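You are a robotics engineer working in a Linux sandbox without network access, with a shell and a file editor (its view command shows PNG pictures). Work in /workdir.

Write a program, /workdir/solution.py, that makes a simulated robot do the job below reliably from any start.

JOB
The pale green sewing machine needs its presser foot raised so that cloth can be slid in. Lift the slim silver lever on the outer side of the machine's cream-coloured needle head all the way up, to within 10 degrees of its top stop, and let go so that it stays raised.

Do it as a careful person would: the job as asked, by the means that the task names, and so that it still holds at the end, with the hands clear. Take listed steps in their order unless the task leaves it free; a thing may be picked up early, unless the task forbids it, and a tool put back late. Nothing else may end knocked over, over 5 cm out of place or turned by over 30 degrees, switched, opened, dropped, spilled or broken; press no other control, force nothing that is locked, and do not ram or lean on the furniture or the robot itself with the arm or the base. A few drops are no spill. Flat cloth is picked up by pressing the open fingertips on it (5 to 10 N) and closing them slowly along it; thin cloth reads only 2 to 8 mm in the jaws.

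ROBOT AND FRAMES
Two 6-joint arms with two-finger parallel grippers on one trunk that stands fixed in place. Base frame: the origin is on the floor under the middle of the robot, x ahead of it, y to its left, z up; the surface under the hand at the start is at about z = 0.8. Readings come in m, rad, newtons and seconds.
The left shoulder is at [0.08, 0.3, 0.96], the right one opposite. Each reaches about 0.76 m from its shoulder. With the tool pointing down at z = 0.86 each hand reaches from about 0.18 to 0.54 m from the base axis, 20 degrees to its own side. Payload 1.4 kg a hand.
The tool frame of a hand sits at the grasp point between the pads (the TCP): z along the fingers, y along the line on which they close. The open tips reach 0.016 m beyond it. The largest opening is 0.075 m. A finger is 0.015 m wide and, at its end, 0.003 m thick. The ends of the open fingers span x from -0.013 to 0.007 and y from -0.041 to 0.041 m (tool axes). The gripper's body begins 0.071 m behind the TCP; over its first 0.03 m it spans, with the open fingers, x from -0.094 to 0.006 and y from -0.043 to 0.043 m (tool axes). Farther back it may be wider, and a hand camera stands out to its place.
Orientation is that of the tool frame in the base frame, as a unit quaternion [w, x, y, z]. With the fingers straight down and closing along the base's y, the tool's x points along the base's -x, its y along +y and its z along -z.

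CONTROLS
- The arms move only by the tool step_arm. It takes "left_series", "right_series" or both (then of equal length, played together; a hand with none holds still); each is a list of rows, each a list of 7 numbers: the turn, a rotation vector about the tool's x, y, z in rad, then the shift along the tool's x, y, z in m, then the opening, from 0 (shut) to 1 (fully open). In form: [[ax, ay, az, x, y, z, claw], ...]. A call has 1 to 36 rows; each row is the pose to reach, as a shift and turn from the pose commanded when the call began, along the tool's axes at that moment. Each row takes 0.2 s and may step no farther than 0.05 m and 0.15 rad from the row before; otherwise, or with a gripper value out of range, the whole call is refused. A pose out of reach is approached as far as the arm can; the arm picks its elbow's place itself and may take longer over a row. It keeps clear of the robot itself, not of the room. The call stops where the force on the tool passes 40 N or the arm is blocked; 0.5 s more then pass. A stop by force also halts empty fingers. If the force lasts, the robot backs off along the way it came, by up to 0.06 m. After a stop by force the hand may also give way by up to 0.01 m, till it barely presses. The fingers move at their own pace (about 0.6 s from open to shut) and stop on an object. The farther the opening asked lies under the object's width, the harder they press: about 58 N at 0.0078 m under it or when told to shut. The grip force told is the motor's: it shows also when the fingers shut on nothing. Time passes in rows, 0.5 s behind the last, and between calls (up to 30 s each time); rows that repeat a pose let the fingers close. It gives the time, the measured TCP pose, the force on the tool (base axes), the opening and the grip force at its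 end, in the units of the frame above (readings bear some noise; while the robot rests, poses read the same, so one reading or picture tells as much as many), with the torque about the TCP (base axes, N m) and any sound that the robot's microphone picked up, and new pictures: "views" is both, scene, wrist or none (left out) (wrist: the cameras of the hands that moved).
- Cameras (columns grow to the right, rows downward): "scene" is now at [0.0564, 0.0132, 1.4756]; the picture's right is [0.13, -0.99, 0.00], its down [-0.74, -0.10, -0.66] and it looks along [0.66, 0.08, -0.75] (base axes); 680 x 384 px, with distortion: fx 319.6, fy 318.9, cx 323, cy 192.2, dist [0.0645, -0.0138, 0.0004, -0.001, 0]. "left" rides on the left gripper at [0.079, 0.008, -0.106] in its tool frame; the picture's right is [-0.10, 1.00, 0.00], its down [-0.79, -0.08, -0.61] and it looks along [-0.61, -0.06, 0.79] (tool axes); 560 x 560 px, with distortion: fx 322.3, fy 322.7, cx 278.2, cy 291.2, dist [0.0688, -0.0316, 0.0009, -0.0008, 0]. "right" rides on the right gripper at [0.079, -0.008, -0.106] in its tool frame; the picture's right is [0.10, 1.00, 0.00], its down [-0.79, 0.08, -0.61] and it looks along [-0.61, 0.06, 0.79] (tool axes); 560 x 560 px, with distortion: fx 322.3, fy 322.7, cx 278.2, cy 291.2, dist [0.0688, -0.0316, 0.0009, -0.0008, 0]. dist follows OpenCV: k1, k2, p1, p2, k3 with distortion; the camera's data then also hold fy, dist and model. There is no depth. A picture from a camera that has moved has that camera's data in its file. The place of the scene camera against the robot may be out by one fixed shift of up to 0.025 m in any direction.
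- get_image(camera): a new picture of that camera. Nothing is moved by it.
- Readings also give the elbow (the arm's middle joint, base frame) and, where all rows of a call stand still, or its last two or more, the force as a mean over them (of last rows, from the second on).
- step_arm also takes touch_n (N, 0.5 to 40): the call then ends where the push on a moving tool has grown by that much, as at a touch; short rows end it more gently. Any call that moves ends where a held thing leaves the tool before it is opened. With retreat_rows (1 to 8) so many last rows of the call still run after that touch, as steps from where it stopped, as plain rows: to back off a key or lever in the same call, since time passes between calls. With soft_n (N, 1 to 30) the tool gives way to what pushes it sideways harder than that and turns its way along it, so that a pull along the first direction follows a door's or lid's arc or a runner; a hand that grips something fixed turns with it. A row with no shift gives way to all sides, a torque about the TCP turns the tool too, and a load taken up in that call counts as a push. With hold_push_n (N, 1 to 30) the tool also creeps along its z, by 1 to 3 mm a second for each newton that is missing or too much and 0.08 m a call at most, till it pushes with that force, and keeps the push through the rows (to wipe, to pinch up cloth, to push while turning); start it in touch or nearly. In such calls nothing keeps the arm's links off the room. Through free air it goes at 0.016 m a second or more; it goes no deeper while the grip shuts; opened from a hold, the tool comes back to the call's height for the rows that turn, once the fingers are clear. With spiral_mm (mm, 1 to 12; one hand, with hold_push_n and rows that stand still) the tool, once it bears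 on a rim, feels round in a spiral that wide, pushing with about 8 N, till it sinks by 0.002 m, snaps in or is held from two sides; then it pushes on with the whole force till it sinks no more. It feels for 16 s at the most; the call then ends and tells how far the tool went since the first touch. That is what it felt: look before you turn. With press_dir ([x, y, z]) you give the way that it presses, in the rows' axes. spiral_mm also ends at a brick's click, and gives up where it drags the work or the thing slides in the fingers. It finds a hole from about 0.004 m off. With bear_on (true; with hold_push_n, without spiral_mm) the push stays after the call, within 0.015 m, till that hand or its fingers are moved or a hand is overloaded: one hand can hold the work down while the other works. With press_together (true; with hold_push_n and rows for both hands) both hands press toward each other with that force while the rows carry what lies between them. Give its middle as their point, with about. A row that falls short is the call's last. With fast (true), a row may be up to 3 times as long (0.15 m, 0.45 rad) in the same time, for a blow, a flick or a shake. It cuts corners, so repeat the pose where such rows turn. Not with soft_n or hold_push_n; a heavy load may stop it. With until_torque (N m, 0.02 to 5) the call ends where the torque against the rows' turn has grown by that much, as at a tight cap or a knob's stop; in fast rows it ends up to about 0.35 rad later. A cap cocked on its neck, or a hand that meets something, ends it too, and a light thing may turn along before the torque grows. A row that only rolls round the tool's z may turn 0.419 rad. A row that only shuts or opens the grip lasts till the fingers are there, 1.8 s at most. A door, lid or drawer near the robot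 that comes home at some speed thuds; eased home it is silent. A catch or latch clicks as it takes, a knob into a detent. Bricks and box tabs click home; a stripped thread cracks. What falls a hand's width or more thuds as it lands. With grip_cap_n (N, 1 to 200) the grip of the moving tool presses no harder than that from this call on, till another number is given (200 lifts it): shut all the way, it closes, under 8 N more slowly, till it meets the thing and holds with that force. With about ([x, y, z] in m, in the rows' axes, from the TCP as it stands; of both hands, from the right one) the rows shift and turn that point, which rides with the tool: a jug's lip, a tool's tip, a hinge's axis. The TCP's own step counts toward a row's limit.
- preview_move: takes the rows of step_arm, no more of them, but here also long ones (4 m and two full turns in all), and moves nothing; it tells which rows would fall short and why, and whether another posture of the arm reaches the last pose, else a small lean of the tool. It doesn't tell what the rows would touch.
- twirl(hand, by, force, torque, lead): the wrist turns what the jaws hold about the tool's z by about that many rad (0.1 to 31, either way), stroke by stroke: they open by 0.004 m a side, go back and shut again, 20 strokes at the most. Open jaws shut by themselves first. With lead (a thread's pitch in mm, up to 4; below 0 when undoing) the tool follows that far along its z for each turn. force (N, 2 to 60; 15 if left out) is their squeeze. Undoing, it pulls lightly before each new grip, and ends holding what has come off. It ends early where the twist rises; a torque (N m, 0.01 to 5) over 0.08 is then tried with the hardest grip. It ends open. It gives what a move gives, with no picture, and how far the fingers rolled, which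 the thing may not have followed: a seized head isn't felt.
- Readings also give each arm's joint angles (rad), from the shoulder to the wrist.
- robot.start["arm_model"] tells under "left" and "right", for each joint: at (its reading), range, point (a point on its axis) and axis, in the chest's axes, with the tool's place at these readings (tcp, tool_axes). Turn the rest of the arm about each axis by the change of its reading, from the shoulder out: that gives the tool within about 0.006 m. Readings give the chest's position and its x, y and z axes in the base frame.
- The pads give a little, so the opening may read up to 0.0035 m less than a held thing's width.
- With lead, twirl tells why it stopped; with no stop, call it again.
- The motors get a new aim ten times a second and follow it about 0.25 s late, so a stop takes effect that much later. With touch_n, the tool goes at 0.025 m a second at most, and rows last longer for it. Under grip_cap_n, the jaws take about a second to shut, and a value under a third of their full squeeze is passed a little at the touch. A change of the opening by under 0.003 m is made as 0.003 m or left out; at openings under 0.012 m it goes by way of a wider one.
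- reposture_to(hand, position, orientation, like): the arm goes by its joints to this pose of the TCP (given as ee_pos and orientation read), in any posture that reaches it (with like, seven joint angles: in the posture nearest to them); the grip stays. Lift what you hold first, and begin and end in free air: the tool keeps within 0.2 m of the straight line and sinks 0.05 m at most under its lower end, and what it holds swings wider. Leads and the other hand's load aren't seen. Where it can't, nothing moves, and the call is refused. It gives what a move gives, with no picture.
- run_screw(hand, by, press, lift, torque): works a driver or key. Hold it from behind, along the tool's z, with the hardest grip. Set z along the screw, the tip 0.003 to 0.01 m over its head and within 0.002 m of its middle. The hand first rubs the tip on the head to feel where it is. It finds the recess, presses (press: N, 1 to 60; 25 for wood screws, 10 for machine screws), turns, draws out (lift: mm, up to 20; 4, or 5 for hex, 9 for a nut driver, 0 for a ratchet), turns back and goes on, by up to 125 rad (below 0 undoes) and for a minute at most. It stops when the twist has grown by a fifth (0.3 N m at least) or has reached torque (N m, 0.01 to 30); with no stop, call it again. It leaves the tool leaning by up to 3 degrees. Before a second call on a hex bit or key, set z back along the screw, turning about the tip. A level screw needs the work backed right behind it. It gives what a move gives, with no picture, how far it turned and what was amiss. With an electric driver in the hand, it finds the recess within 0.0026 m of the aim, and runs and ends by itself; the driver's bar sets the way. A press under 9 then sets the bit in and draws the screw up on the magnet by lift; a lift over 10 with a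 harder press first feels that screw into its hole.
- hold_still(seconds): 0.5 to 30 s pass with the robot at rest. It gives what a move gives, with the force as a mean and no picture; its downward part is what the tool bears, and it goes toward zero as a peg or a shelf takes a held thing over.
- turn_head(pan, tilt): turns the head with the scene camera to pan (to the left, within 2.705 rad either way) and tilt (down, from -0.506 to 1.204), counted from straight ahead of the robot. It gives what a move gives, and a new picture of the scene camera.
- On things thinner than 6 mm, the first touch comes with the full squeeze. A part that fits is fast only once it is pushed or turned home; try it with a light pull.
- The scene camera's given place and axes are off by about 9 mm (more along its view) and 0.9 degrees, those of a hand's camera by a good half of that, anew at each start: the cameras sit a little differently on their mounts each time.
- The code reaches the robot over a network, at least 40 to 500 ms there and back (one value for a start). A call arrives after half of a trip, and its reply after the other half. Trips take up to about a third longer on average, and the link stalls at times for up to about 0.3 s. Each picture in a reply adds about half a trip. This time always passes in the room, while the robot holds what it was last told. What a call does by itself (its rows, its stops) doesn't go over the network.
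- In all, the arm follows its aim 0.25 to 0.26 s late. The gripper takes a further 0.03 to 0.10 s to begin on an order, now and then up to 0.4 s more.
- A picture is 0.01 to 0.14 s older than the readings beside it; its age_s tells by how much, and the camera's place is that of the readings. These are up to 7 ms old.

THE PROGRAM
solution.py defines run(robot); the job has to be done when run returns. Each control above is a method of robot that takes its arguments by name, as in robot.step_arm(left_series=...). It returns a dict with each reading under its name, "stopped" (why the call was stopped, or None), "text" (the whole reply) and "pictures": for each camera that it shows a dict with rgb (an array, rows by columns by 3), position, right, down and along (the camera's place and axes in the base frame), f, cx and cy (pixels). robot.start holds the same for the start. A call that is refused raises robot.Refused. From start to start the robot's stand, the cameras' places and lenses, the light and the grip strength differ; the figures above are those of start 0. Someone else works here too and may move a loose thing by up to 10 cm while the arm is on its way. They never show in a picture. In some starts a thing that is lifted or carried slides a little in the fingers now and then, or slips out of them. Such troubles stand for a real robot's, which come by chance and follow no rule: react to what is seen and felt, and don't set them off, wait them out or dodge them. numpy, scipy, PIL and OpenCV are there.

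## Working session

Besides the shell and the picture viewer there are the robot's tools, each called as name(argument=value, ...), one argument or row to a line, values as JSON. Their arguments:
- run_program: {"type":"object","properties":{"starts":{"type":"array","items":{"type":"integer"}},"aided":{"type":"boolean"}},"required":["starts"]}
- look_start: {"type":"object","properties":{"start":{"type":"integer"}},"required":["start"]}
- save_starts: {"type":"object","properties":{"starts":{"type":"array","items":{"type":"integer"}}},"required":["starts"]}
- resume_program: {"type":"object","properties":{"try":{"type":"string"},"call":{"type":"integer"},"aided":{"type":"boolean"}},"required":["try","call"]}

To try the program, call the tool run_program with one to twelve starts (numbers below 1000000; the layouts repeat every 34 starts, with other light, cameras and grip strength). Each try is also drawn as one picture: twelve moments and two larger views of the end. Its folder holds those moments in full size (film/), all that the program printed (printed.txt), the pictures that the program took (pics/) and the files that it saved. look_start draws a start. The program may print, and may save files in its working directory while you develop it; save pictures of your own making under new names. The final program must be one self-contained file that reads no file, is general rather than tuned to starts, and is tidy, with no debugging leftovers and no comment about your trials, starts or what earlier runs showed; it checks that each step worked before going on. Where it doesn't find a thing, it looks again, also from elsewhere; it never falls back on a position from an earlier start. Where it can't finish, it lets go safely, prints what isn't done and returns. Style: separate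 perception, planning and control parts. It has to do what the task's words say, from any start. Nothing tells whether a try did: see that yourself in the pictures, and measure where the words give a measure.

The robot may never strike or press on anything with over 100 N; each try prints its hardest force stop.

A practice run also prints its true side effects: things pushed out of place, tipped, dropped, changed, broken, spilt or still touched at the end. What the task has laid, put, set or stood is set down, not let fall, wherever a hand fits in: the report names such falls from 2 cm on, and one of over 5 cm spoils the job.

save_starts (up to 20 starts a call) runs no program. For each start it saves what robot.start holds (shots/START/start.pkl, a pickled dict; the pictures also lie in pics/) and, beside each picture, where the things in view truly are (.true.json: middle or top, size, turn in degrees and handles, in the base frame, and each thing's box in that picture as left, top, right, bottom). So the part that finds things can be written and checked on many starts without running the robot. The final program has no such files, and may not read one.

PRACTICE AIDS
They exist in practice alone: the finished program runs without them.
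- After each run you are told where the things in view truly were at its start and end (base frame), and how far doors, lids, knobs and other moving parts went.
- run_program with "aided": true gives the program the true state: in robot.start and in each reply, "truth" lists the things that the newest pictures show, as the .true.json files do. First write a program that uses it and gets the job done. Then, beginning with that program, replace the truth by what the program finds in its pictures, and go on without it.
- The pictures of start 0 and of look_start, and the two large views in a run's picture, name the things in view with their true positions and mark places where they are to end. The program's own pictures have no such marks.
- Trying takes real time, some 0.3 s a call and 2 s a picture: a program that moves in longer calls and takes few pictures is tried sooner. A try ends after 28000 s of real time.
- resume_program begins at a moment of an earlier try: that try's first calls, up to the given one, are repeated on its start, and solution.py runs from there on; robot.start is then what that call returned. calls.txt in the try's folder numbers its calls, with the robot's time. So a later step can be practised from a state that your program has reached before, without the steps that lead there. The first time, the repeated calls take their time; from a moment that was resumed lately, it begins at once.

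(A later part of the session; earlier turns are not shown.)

```bash
cd /workdir; cat > dev/lib.py <<'E'
import numpy as np, pickle
from scipy.spatial.transform import Rotation as Rot
np.set_printoptions(precision=4,suppress=True,linewidth=200)
def ori(yaw,pitch,roll):
    base=np.array([[0,0,-1],[0,1,0],[1,0,0]],float).T
    return Rot.from_euler('ZY',[yaw,pitch],degrees=True).as_matrix()@base@Rot.from_euler('z',roll,degrees=True).as_matrix()
def q2R(q): return Rot.from_quat([q[1],q[2],q[3],q[0]]).as_matrix()
LOG=[]
class Arm:
    def __init__(s,robot,hand):
        s.r=robot; s.h=hand; s.last=robot.start; s.sync(); s.claw=1.0
    def sync(s):
        s.p=np.array(s.last[s.h+'_ee_pos']); s.R=q2R(s.last[s.h+'_orientation'])
    def meas(s): return np.array(s.last[s.h+'_ee_pos']),q2R(s.last[s.h+'_orientation'])
    def go(s,p,R=None,claw=None,step=0.03,turn=0.13,hold=0,tag='',**kw):
        p=np.array(p,float); R=s.R if R is None else R
        if claw is not None: s.claw=claw
        rv=Rot.from_matrix(s.R.T@R).as_rotvec(); d=s.R.T@(p-s.p)
        n=int(max(1,np.ceil(np.linalg.norm(d)/step),np.ceil(np.linalg.norm(rv)/turn)))
        rows=[[*map(float,rv*k/n),*map(float,d*k/n),s.claw] for k in range(1,n+1)]
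        rows+=[rows[-1]]*hold
        s.last=s.r.step_arm(**{s.h+'_series':rows},**kw)
        s.p,s.R=p,R
        mp,mR=s.meas()
        print(tag,s.h,'cmd',p,'err',mp-p,'rot',np.degrees(Rot.from_matrix(mR@R.T).as_rotvec()).round(1),'F',s.last[s.h+'_contact_force'],'stop',s.last['stopped'],'t',s.last['time_s'])
        LOG.append((tag,s.last))
        return s.last
def dump(): pickle.dump(LOG,open('log.pkl','wb'))
E
cat > dev/e1.py <<'E'
def run(robot):
    T={t['name']:t for t in robot.start['truth']}
    P=np.array(T['presser foot lever']['pivot'])
    a=Arm(robot,'right'); l=Arm(robot,'left')
    a.go([0.38,-0.2,1.0])
    r=a.go([0.48,-0.08,1.0],ori(-10,10,90),views='both',tag='v0'); print(r['text'])
    a.go(P+[-0.17,0.05,0.0],ori(-10,0,90),views='both',tag='v1')
    a.go(P+[-0.12,0.06,0.0],ori(-25,0,90),views='both',tag='v2')
    a.go(P+[-0.07,0.06,0.0],ori(-40,0,90),views='both',tag='v3')
    a.go(P+[-0.03,0.04,-0.02],ori(-40,0,90),views='both',tag='v4')
    a.go(P+[-0.03,0.04,-0.02],claw=0,hold=3,views='both',tag='v5')
    a.go(P+[-0.12,0.06,0.0],ori(-25,0,90),claw=1)
    a.go(P+[-0.17,-0.05,0.0],ori(10,0,90),views='both',tag='v6')
    a.go(P+[-0.17,-0.0,0.1],ori(10,20,90),views='both',tag='v7')
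    a.go([0.42,-0.05,1.1],ori(0,0,90),tag='v8')
    r=robot.turn_head(pan=-0.1,tilt=0.8); LOG.append(('head',r))
    dump()
E
cat dev/lib.py dev/e1.py > solution.py
```

```text
(no output)
```

run_program(
  starts=[0],
  aided=true,
)

```text
start 0: the program ran to its end; ended at 23 s after 12 calls; force stops 0; side effects: none; picture: runs/003_start0/film.png
truly, at the start (base frame, m): presser foot lever middle [0.675, -0.138, 0.978], turned to 60.0 degrees (shut 0.0, open 60.0); quilt block middle [0.522, -0.262, 0.801], its own corners [[0.45, -0.202, 0.801], [0.463, -0.329, 0.801], [0.591, -0.322, 0.801], [0.578, -0.194, 0.802]], 100% lying open; quilt block middle [0.517, -0.422, 0.801], its own corners [[0.438, -0.37, 0.801], [0.467, -0.495, 0.801], [0.592, -0.472, 0.801], [0.564, -0.347, 0.801]], 100% lying open; bobbin drawer middle [0.618, -0.29, 0.82], slid to 0.0 (shut 0.0, open 0.062); wool pressing mat middle [0.588, 0.19, 0.806], turned -90.0 degrees; quilt block middle [0.531, -0.103, 0.801], its own corners [[0.468, -0.034, 0.801], [0.465, -0.162, 0.801], [0.592, -0.17, 0.801], [0.595, -0.042, 0.801]], 100% lying open; thimble middle [0.473, -0.53, 0.811], turned -90.0 degrees; sewing machine switch middle [0.609, -0.5, 0.867], turned to -0.0 degrees (shut 0.0, open 44.0); needle bar middle [0.668, -0.188, 0.942], slid to -0.0 (shut 0.0, open 0.02); sew key middle [0.643, -0.385, 1.032], slid to -0.0 (shut 0.0, open 0.004); sewing machine middle [0.688, -0.335, 0.946], turned -90.0 degrees; presser foot middle [0.688, -0.185, 0.893], slid to 0.011 (shut 0.0, open 0.012); thread spool middle [0.488, -0.62, 0.822], turned -90.0 degrees; thread spool middle [0.498, -0.665, 0.822], turned -90.0 degrees; thread spool middle [0.688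, -0.46, 1.097], turned -90.0 degrees; handwheel middle [0.688, -0.55, 1.02], turned to -0.0 degrees (shut 0.0, open 360.0)
truly, at the end (base frame, m): presser foot lever middle [0.675, -0.138, 0.978], turned to 60.0 degrees (shut 0.0, open 60.0); wool pressing mat middle [0.588, 0.19, 0.806], turned -90.0 degrees; quilt block middle [0.531, -0.103, 0.801], its own corners [[0.468, -0.034, 0.801], [0.465, -0.162, 0.801], [0.592, -0.17, 0.801], [0.595, -0.042, 0.801]], 100% lying open; needle bar middle [0.668, -0.188, 0.942], slid to -0.0 (shut 0.0, open 0.02); presser foot middle [0.688, -0.185, 0.893], slid to 0.011 (shut 0.0, open 0.012); quilt block middle [0.522, -0.262, 0.801], its own corners [[0.45, -0.202, 0.801], [0.463, -0.329, 0.801], [0.591, -0.322, 0.801], [0.578, -0.194, 0.802]], 100% lying open; sew key middle [0.643, -0.385, 1.032], slid to -0.0 (shut 0.0, open 0.004); bobbin drawer middle [0.618, -0.29, 0.82], slid to 0.0 (shut 0.0, open 0.062)
truly, parts that move: presser foot lever turns from 0 (shut) to 60 (open) degrees: 60 at the start, 60 to 60 on the way, 60 at the end; bobbin drawer slides from 0 (shut) to 62 (open) mm: 0 at the start, 0 to 0 on the way, 0 at the end; sewing machine switch turns from 0 (shut) to 44 (open) degrees: -0 at the start, -0 to -0 on the way, -0 at the end; needle bar slides from 0 (shut) to 20 (open) mm: -0 at the start, -0 to -0 on the way, -0 at the end; sew key slides from 0 (shut) to 4 (open) mm: -0 at the start, -0 to -0 on the way, -0 at the end; presser foot slides from 0 (shut) to 12 (open) mm: 11 at the start, 11 to 11 on the way, 11 at the end; handwheel turns from 0 (shut) to 360 (open) degrees: -0 at the start, -0 to -0 on the way, -0 at the end; stitch dial turns from 0 (shut) to 120 (open) degrees: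 0 at the start, 0 to 0 on the way, 0 at the end
 right cmd [ 0.38 -0.2   1.  ] err [-0.0009 -0.0023 -0.0012] rot [-0.1  0.1  0.1] F [-5.7, -2.7, -3.9] stop None t 1.9
v0 right cmd [ 0.48 -0.08  1.  ] err [-0.0008 -0.0017 -0.0049] rot [-0.8  0.9  0.4] F [-3.4, -3.5, 1.6] stop None t 6.0
time_s: 6.0
left_ee_pos: [0.3968, 0.3012, 0.8858]
left_orientation: [0.0, 0.003, 1.0, 0.003]
left_contact_force: [-0.6, -0.1, -0.3]
left_moment: [-0.02, -0.03, -0.01]
left_finger_gap: 0.075
left_grasp_force: 0.0
left_joint angles: [0.0, 0.466, 0.0, 1.627, 1.051, 1.578, -0.005]
left_elbow: [0.1979, 0.2999, 1.196]
right_ee_pos: [0.4792, -0.0817, 0.9951]
right_orientation: [0.491, 0.585, 0.501, 0.407]
right_contact_force: [-3.4, -3.5, 1.6]
right_moment: [-0.13, 0.14, 0.07]
right_finger_gap: 0.075
right_grasp_force: 0.1
right_joint angles: [0.681, 0.18, 0.0, 2.384, -0.716, 2.402, 1.763]
right_elbow: [0.1121, -0.2582, 1.2199]
right joints allow a turn about the tool's z of: [0.175, -3.84]
chest position: [-0.0001, 0.0, 0.9601]
chest axes: [[1.0, 0.0, 0.0], [0.0, 1.0, 0.0], [0.0, 0.0, 1.0]]
head pan, tilt: [0.127, 0.848]
v1 right cmd [ 0.518 -0.09   1.   ] err [-0.0029  0.0009 -0.0006] rot [0.2 0.2 0.1] F [-5.3, -3.5, 2.9] stop None t 7.4
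v2 right cmd [ 0.568 -0.08   1.   ] err [-0.0003 -0.002   0.002 ] rot [ 0.2 -0.5  0.3] F [-4.8, -3.2, 1.2] stop None t 8.9
v3 right cmd [ 0.618 -0.08   1.   ] err [-0.0021  0.001   0.0012] rot [-0.1 -0.   0.4] F [-5.6, -5.1, 2.1] stop None t 10.5
v4 right cmd [ 0.658 -0.1    0.98 ] err [-0.0023  0.0004  0.0046] rot [-0.2 -0.3 -0.1] F [-8.6, -5.3, 2.2] stop None t 11.9
v5 right cmd [ 0.658 -0.1    0.98 ] err [-0.0022  0.0006  0.0012] rot [-0.2 -0.1 -0.2] F [-4.4, -3.0, 0.7] stop None t 14.1
 right cmd [ 0.568 -0.08   1.   ] err [ 0.002  -0.001  -0.0053] rot [-0.4  0.4 -0.5] F [4.8, 3.1, -2.4] stop None t 15.9
v6 right cmd [ 0.518 -0.19   1.   ] err [ 0.0023 -0.0008 -0.0017] rot [-0.7  0.2 -0.2] F [5.0, 2.0, -3.7] stop None t 17.6
v7 right cmd [ 0.518 -0.14   1.1  ] err [ 0.0017 -0.0004 -0.0092] rot [-0.8  0.8  0.2] F [-1.5, -1.3, -3.3] stop None t 19.4
v8 right cmd [ 0.42 -0.05  1.1 ] err [-0.0011  0.0015  0.0039] rot [ 0.5 -0.2  0.3] F [-1.4, -3.7, 2.0] stop None t 21.5
```

```bash
cd /workdir; ls -R runs/003_start0; cat > dev/mont.py <<'E'
import sys,glob
from PIL import Image
out=sys.argv[1]; n=int(sys.argv[2]); fs=sys.argv[3:]
ims=[Image.open(f) for f in fs]; w=max(i.size[0] for i in ims); h=max(i.size[1] for i in ims)
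W=Image.new('RGB',(w*n,h*((len(ims)+n-1)//n)))
for k,i in enumerate(ims): W.paste(i,(w*(k%n),h*(k//n)))
W.save(out)
E
python dev/mont.py pics/a.png 3 runs/003_start0/pics/*right.png
```

```text
runs/003_start0:
calls.txt
film
film.png
log.pkl
pics
printed.txt
solution.py

runs/003_start0/film:
00_0s.png
01_6s.png
02_7s.png
03_9s.png
04_11s.png
05_12s.png
06_12s.png
07_14s.png
08_18s.png
09_19s.png
10_23s.png
11_23s.png

runs/003_start0/pics:
000_left.json
000_left.png
000_right.json
000_right.png
000_scene.json
000_scene.png
002_right.json
002_right.png
002_scene.json
002_scene.png
003_right.json
003_right.png
003_scene.json
003_scene.png
004_right.json
004_right.png
004_scene.json
004_scene.png
005_right.json
005_right.png
005_scene.json
005_scene.png
006_right.json
006_right.png
006_scene.json
006_scene.png
007_right.json
007_right.png
007_scene.json
007_scene.png
009_right.json
009_right.png
009_scene.json
009_scene.png
010_right.json
010_right.png
010_scene.json
010_scene.png
012_scene.json
012_scene.png
```

View /workdir/pics/a.png

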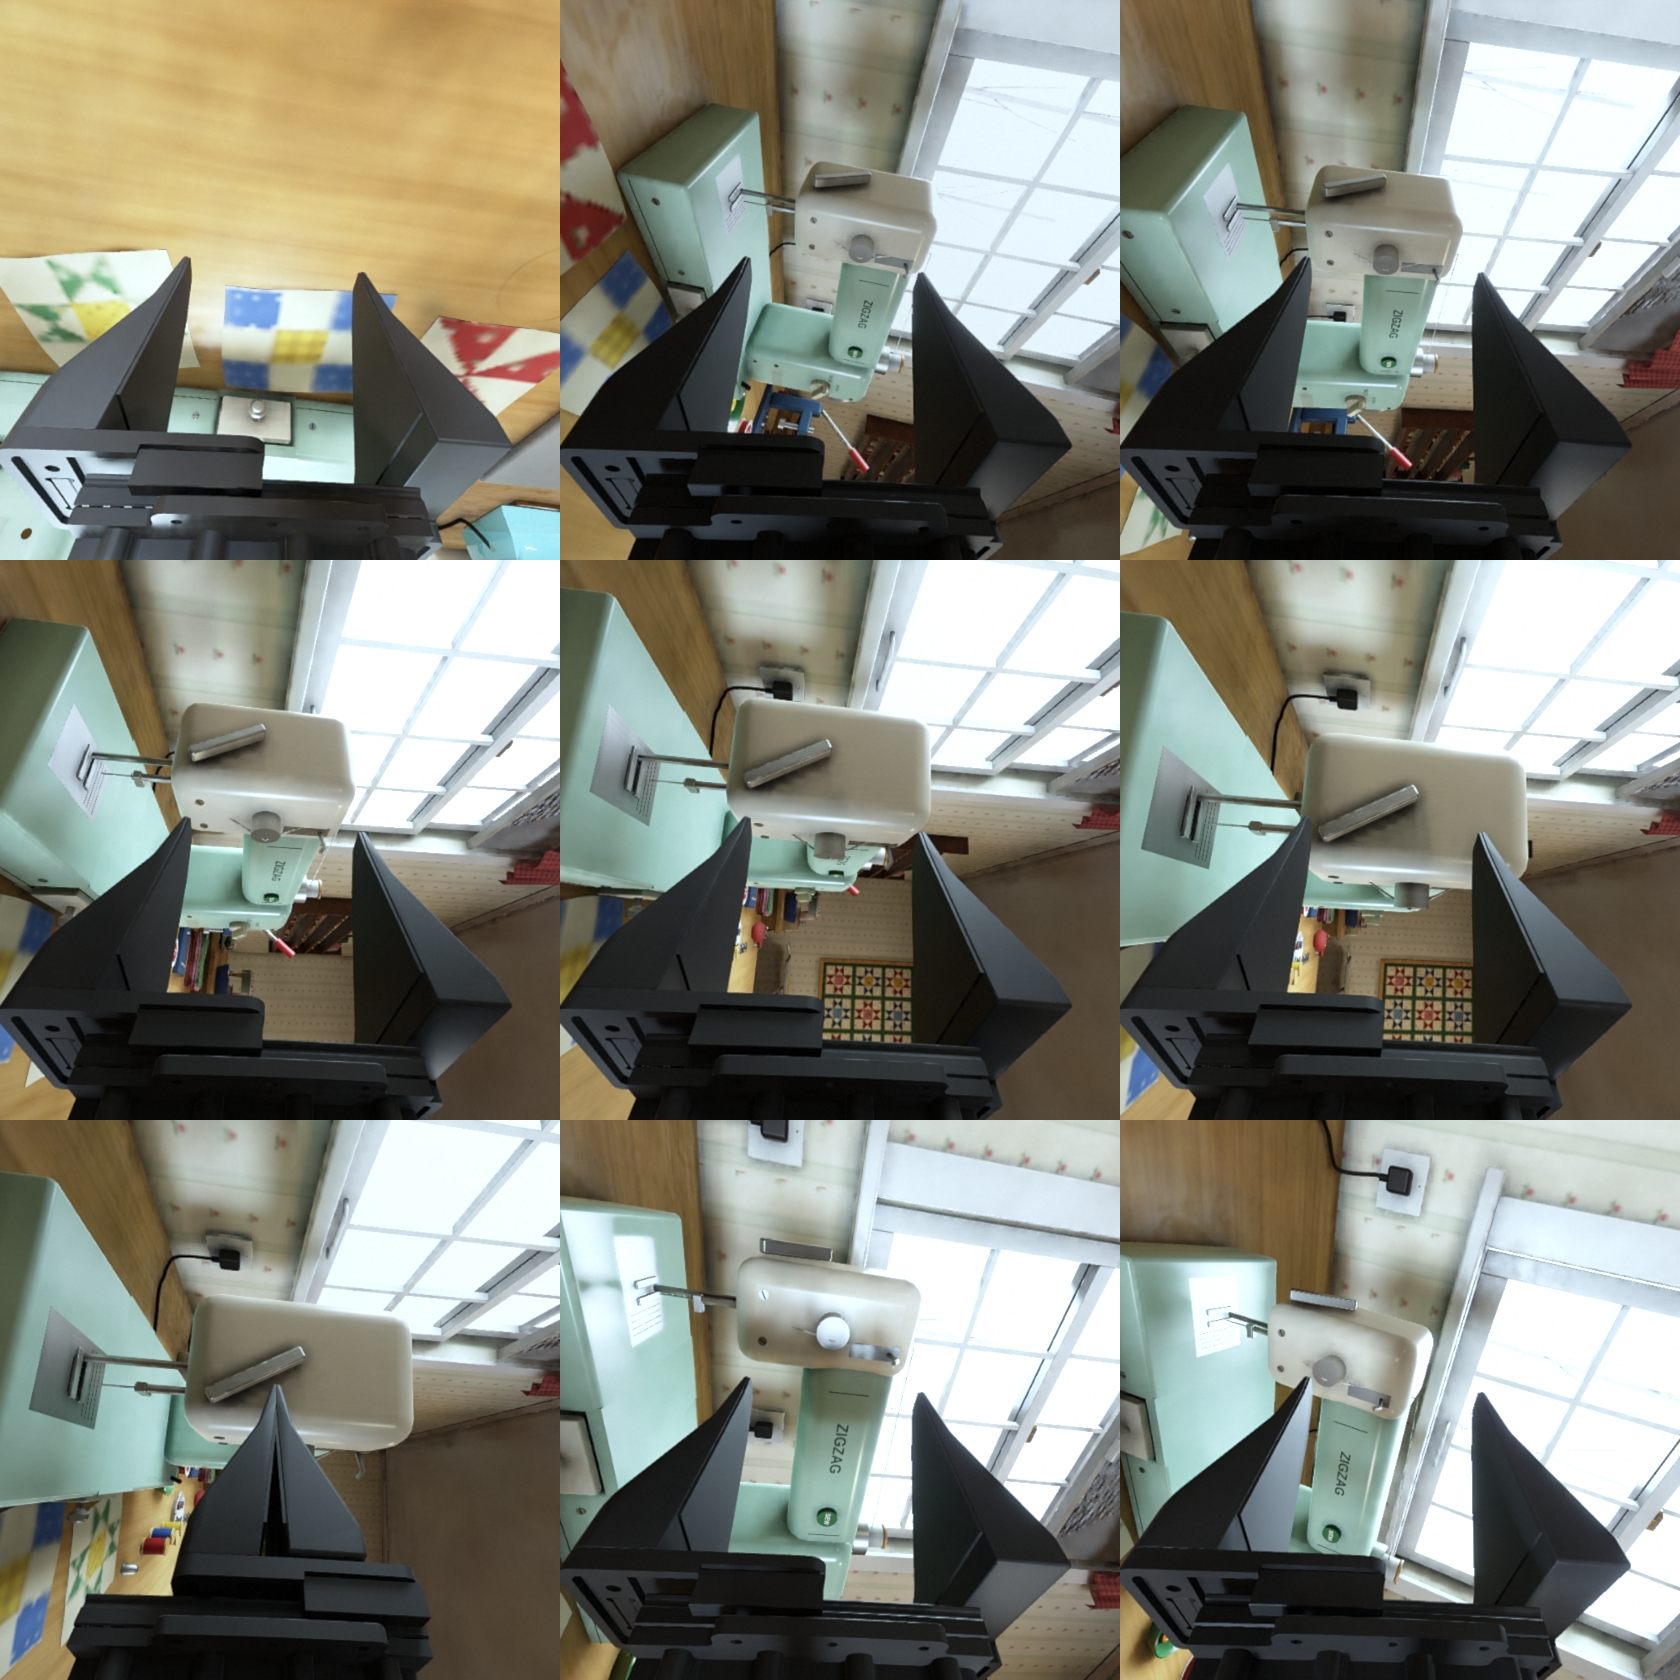

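View /workdir/runs/003_start0/film.png

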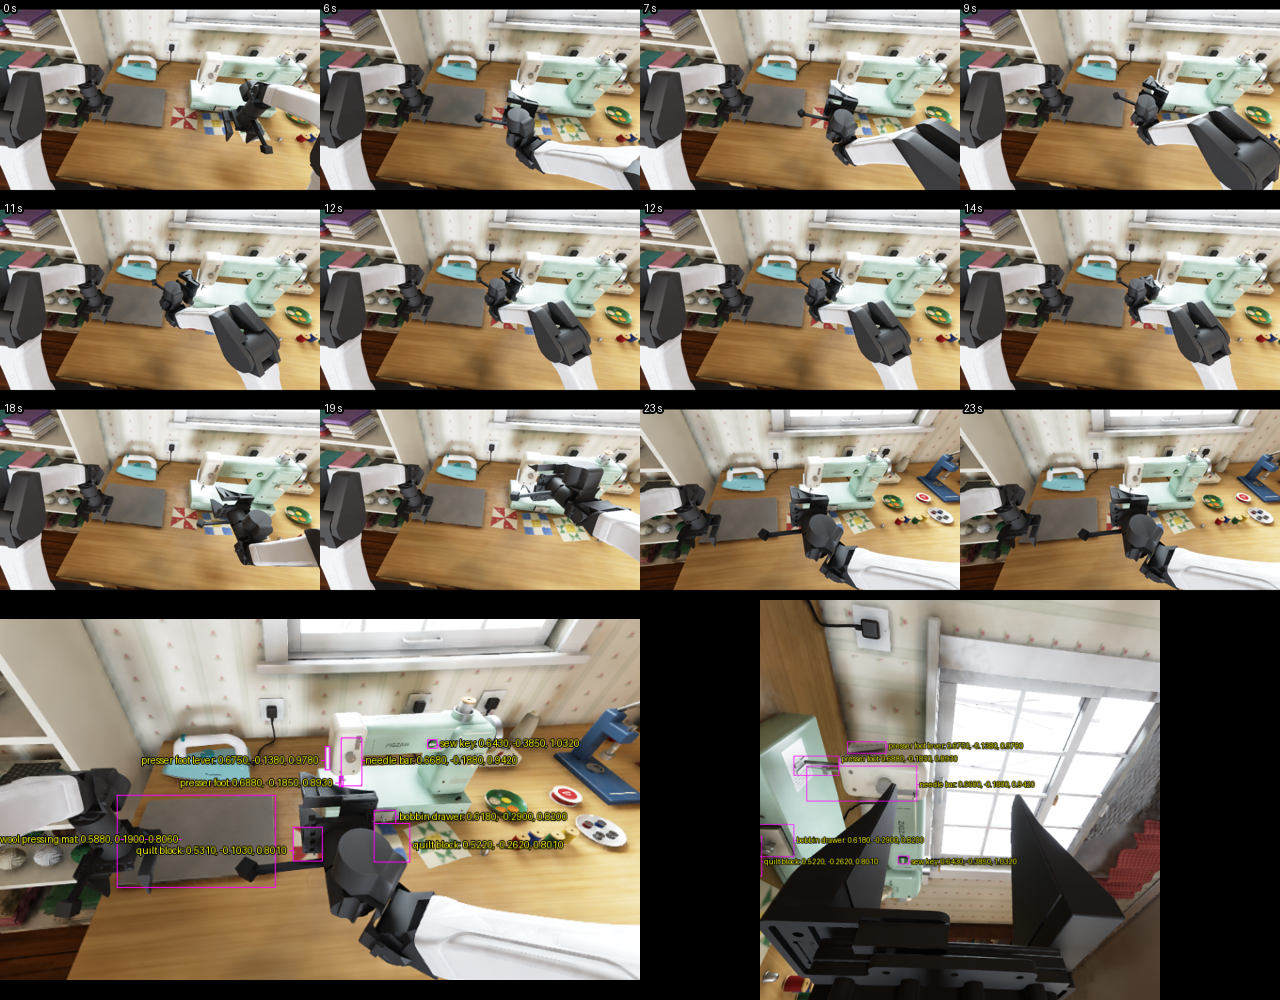

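```bash
cd /workdir; python -c "
from PIL import Image
W=Image.new('RGB',(1800,1800))
for i,(n,x,y) in enumerate([('004',30,100),('005',20,100),('007',20,120),('009',40,70)]):
    im=Image.open(f'runs/003_start0/pics/{n}_right.png').crop((x+50,y,x+50+360,y+240)).resize((900,600),Image.LANCZOS)
    W.paste(im,(900*(i%2),600*(i//2)))
W.paste(Image.open('runs/003_start0/pics/007_right.png').crop((170,190,350,310)).resize((900,600),Image.LANCZOS),(0,1200))
W.paste(Image.open('runs/003_start0/pics/009_right.png').crop((160,90,340,210)).resize((900,600),Image.LANCZOS),(900,1200))
W.save('pics/z.png')
"
python - <<'E'
import pickle
L=pickle.load(open('/workdir/runs/003_start0/log.pkl','rb'))
for t,r in L:
    if 'truth' in r:
        print(t,[(x['name'],x.get('box'),x.get('centre')) for x in r['truth'] if 'lever' in x['name']], r['right_finger_gap'])
print(L[4][1]['truth'])
E
```

```text
 [('presser foot lever', None, [0.675, -0.138, 0.978])] 0.075
v0 [('presser foot lever', None, [0.675, -0.138, 0.978])] 0.075
v1 [('presser foot lever', None, [0.675, -0.138, 0.978])] 0.075
v2 [('presser foot lever', None, [0.675, -0.138, 0.978])] 0.075
v3 [('presser foot lever', None, [0.675, -0.138, 0.978])] 0.075
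v4 [('presser foot lever', None, [0.675, -0.138, 0.978])] 0.075
v5 [('presser foot lever', None, [0.675, -0.138, 0.978])] 0.0
 [('presser foot lever', None, [0.675, -0.138, 0.978])] 0.0745
v6 [('presser foot lever', None, [0.675, -0.138, 0.978])] 0.0745
v7 [('presser foot lever', None, [0.675, -0.138, 0.978])] 0.0745
v8 [('presser foot lever', None, [0.675, -0.138, 0.978])] 0.0745
head [('presser foot lever', None, [0.675, -0.138, 0.978])] 0.0745
[{'name': 'presser foot lever', 'centre': [0.675, -0.138, 0.978], 'handles': [[0.667, -0.138, 0.964]], 'moves': 'turns', 'axis': [0.0, -1.0, 0.0], 'pivot': [0.688, -0.14, 1.0], 'now': 60.0, 'shut_open': [0.0, 60.0]}, {'name': 'needle bar', 'centre': [0.668, -0.188, 0.942], 'moves': 'slides', 'axis': [0.0, 0.0, -1.0], 'now': -0.0, 'shut_open': [0.0, 0.02]}, {'name': 'presser foot', 'centre': [0.688, -0.185, 0.893], 'moves': 'slides', 'axis': [0.0, 0.0, -1.0], 'now': 0.011, 'shut_open': [0.0, 0.012]}, {'name': 'quilt block', 'centre': [0.531, -0.103, 0.801], 'corners': [[0.465, -0.162, 0.801], [0.592, -0.17, 0.801], [0.595, -0.042, 0.801], [0.468, -0.034, 0.801]], 'top_z': 0.802, 'own_corners': [[0.468, -0.034, 0.801], [0.465, -0.162, 0.801], [0.592, -0.17, 0.801], [0.595, -0.042, 0.801]], 'lies_open': 1.0}, {'name': 'wool pressing mat', 'centre': [0.588, 0.19, 0.806], 'size': [0.36, 0.27, 0.012], 'yaw': -90.0, 'tilt': 0, 'foot_top_z': [0.8, 0.812]}, {'name': 'bobbin drawer', 'centre': [0.618, -0.29, 0.82], 'handles': [[0.576, -0.29, 0.83], [0.578, -0.29, 0.83]], 'moves': 'slides', 'axis': [-1.0, 0.0, 0.0], 'now': 0.0, 'shut_open': [0.0, 0.062]}, {'name': 'quilt block', 'centre': [0.522, -0.262, 0.801], 'corners': [[0.45, -0.202, 0.801], [0.463, -0.329, 0.801], [0.591, -0.322, 0.801], [0.578, -0.194, 0.802]], 'top_z': 0.802, 'own_corners':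 [[0.45, -0.202, 0.801], [0.463, -0.329, 0.801], [0.591, -0.322, 0.801], [0.578, -0.194, 0.802]], 'lies_open': 1.0}, {'name': 'sewing machine', 'centre': [0.688, -0.335, 0.946], 'size': [0.41, 0.18, 0.293], 'yaw': -90.0, 'tilt': 0, 'foot_top_z': [0.8, 1.092]}, {'name': 'sew key', 'centre': [0.643, -0.385, 1.032], 'handles': [[0.64, -0.385, 1.032]], 'moves': 'slides', 'axis': [1.0, 0.0, 0.0], 'now': -0.0, 'shut_open': [0.0, 0.004]}, {'name': 'iron heat dial', 'centre': [0.848, 0.205, 0.879], 'handles': [[0.848, 0.205, 0.88]], 'moves': 'turns', 'axis': [0.0, 0.0, -1.0], 'pivot': [0.848, 0.205, 0.874], 'now': 0.0, 'shut_open': [0.0, 270.0]}, {'name': 'thread spool', 'centre': [0.688, -0.46, 1.097], 'size': [0.031, 0.031, 0.044], 'yaw': -90.0, 'tilt': 0, 'foot_top_z': [1.075, 1.119]}, {'name': 'stitch dial', 'centre': [0.622, -0.48, 0.99], 'handles': [[0.615, -0.48, 0.99]], 'moves': 'turns', 'axis': [1.0, 0.0, 0.0], 'pivot': [0.63, -0.48, 0.99], 'now': 0.0, 'shut_open': [0.0, 120.0]}, {'name': 'quilt block', 'centre': [0.517, -0.422, 0.801], 'corners': [[0.438, -0.37, 0.801], [0.467, -0.495, 0.801], [0.592, -0.472, 0.801], [0.564, -0.347, 0.801]], 'top_z': 0.802, 'own_corners': [[0.438, -0.37, 0.801], [0.467, -0.495, 0.801], [0.592, -0.472, 0.801], [0.564, -0.347, 0.801]], 'lies_open': 1.0}, {'name': 'iron cord', 'centre': [0.952, 0.038, 0.82], 'corners': [[0.849, 0.082, 0.844], [1.023, -0.004, 0.828], [1.025, 0.002, 0.871], [0.848, 0.085, 0.85]], 'top_z': 0.885}, {'name': 'iron', 'centre': [0.848, 0.22, 0.876], 'size': [0.28, 0.115, 0.151], 'yaw': -90.0, 'tilt': 0, 'foot_top_z': [0.8, 0.951], 'handles': [[0.848, 0.21, 0.929]]}, {'name': 'iron plug', 'centre': [1.036, 0.0, 0.915], 'size': [0.036, 0.04, 0.043], 'yaw': -90.0, 'tilt': 90, 'foot_top_z': [0.895, 0.935]}]
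```

View /workdir/pics/z.png

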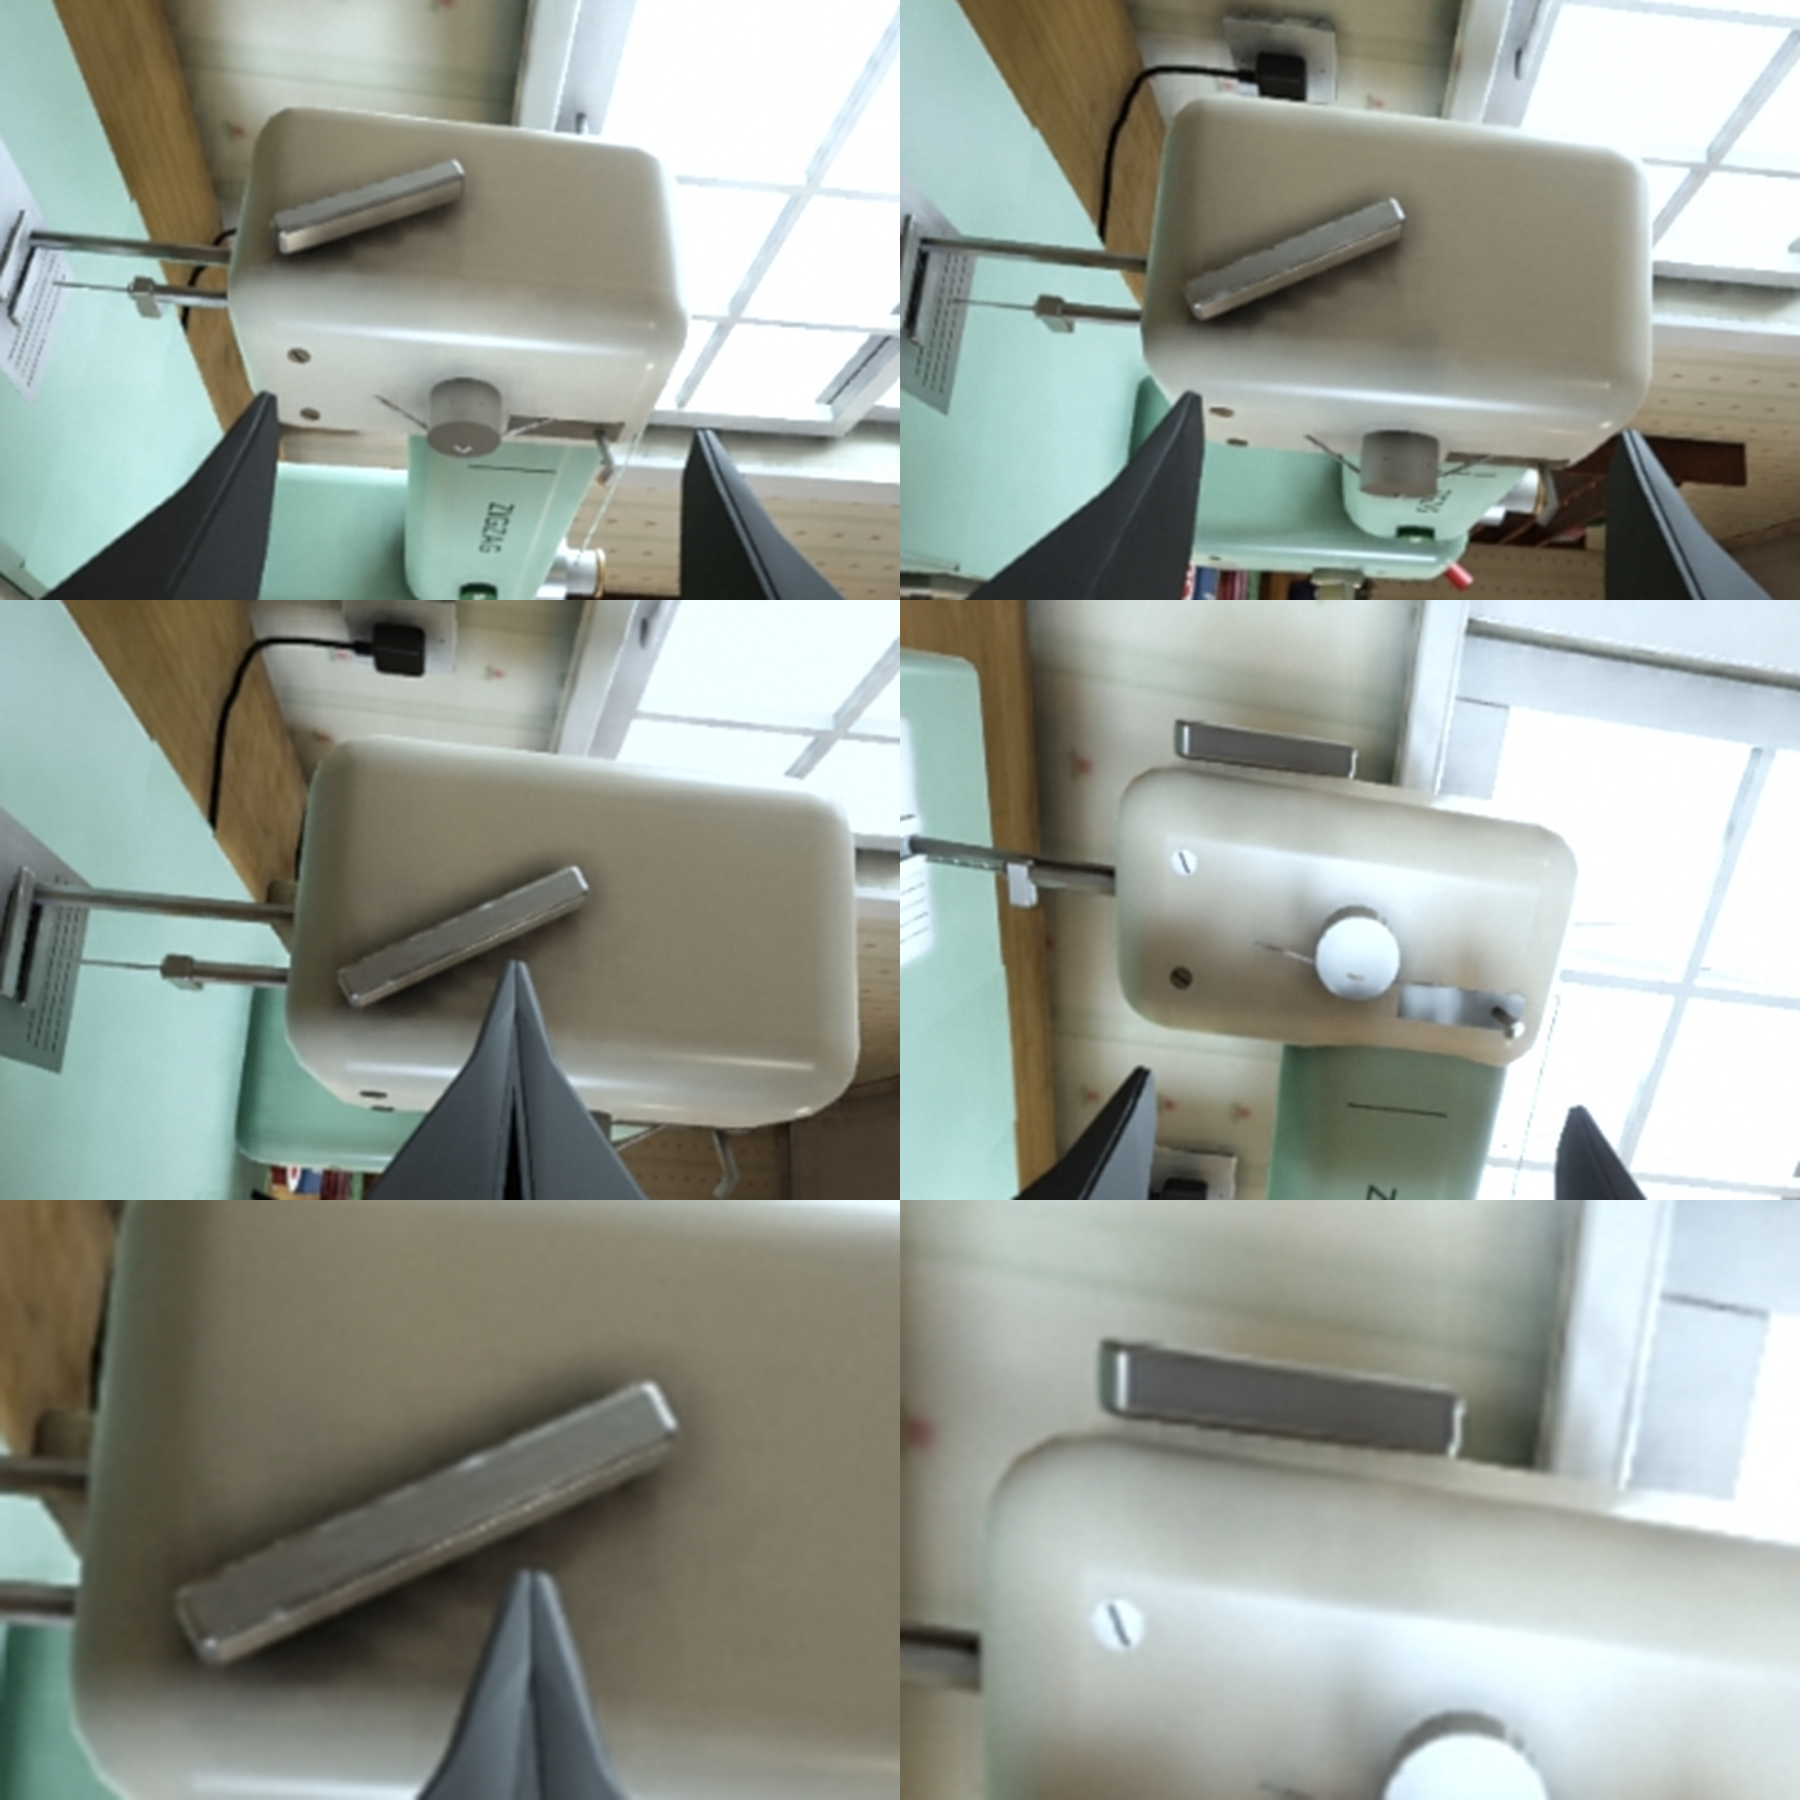

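```bash
cd /workdir; cat > dev/geo.py <<'E'
import numpy as np, cv2, pickle, itertools
from scipy.spatial.transform import Rotation as Rot
from scipy.optimize import least_squares
from scipy.ndimage import map_coordinates
np.set_printoptions(precision=4,suppress=True,linewidth=200)
def camR(p):
    R=np.array([p['right'],p['down'],p['along']]).T
    return Rot.from_matrix(R).as_matrix()
def proj(p,Xc):
    x=Xc[...,0]/Xc[...,2]; y=Xc[...,1]/Xc[...,2]
    k1,k2,p1,p2,k3=p['dist']; r2=np.minimum(x*x+y*y,2.0)
    g=1+k1*r2+k2*r2*r2+k3*r2**3
    xd=x*g+2*p1*x*y+p2*(r2+2*x*x); yd=y*g+p1*(r2+2*y*y)+2*p2*x*y
    return np.stack([p['f']*xd+p['cx'],p['fy']*yd+p['cy']],-1)
def rbox_sil(lo,hi,r,C,n=12):
    lo=np.array(lo)+r; hi=np.array(hi)-r; out=[]
    for a in range(3):
        b,c=[(1,2),(2,0),(0,1)][a]
        for sb in (-1,1):
            for sc in (-1,1):
                P=np.zeros(3); P[b]=hi[b] if sb>0 else lo[b]; P[c]=hi[c] if sc>0 else lo[c]
                v=np.array([C[b]-P[b],C[c]-P[c]]); d=np.hypot(*v)
                for s in (-1,1):
                    t=np.arctan2(v[1],v[0])+s*np.arccos(min(1,r/d))
                    if np.cos(t)*sb>=0 and np.sin(t)*sc>=0:
                        A=P.copy(); A[b]+=r*np.cos(t); A[c]+=r*np.sin(t); B=A.copy(); A[a]=lo[a]; B[a]=hi[a]
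                        out.append((A,B,(a,sb,sc,s)))
    return out
E
cat > dev/ov0.py <<'E'
from geo import *
L=pickle.load(open('/workdir/runs/003_start0/log.pkl','rb'))
P0=np.array([.688,-.14,1.0])
boxes=[([-.09,-.40,-.2],[.09,.01,-.12],.008),([-.045,-.08,-.055],[.045,-.005,.075],.015),([-.04,-.33,0],[.04,-.06,.07],.015)]
ims=[]
for t,r in L:
    if 'right' not in r.get('pictures',{}): continue
    p=r['pictures']['right']; R=camR(p); C=p['position']-P0
    im=cv2.resize(p['rgb'][...,::-1].copy(),None,fx=1,fy=1)
    for lo,hi,rr in boxes:
        for A,B,_ in rbox_sil(lo,hi,rr,C):
            u=proj(p,(np.linspace(A,B,20)-C)@R)
            cv2.polylines(im,[(u*16).astype(np.int32)],False,(0,0,255),1,cv2.LINE_AA,4)
    u=proj(p,(np.array([[0,.002,0],[-.025,.002,-.0433]])-C)@R)
    cv2.polylines(im,[(u*16).astype(np.int32)],False,(255,0,0),1,cv2.LINE_AA,4)
    ims.append(im)
ims.append(ims[0]*0)
cv2.imwrite('/workdir/pics/a.png',np.vstack([np.hstack(ims[i:i+3]) for i in (0,3,6)]))
E
cd dev; python ov0.py
```

```text
(no output)
```

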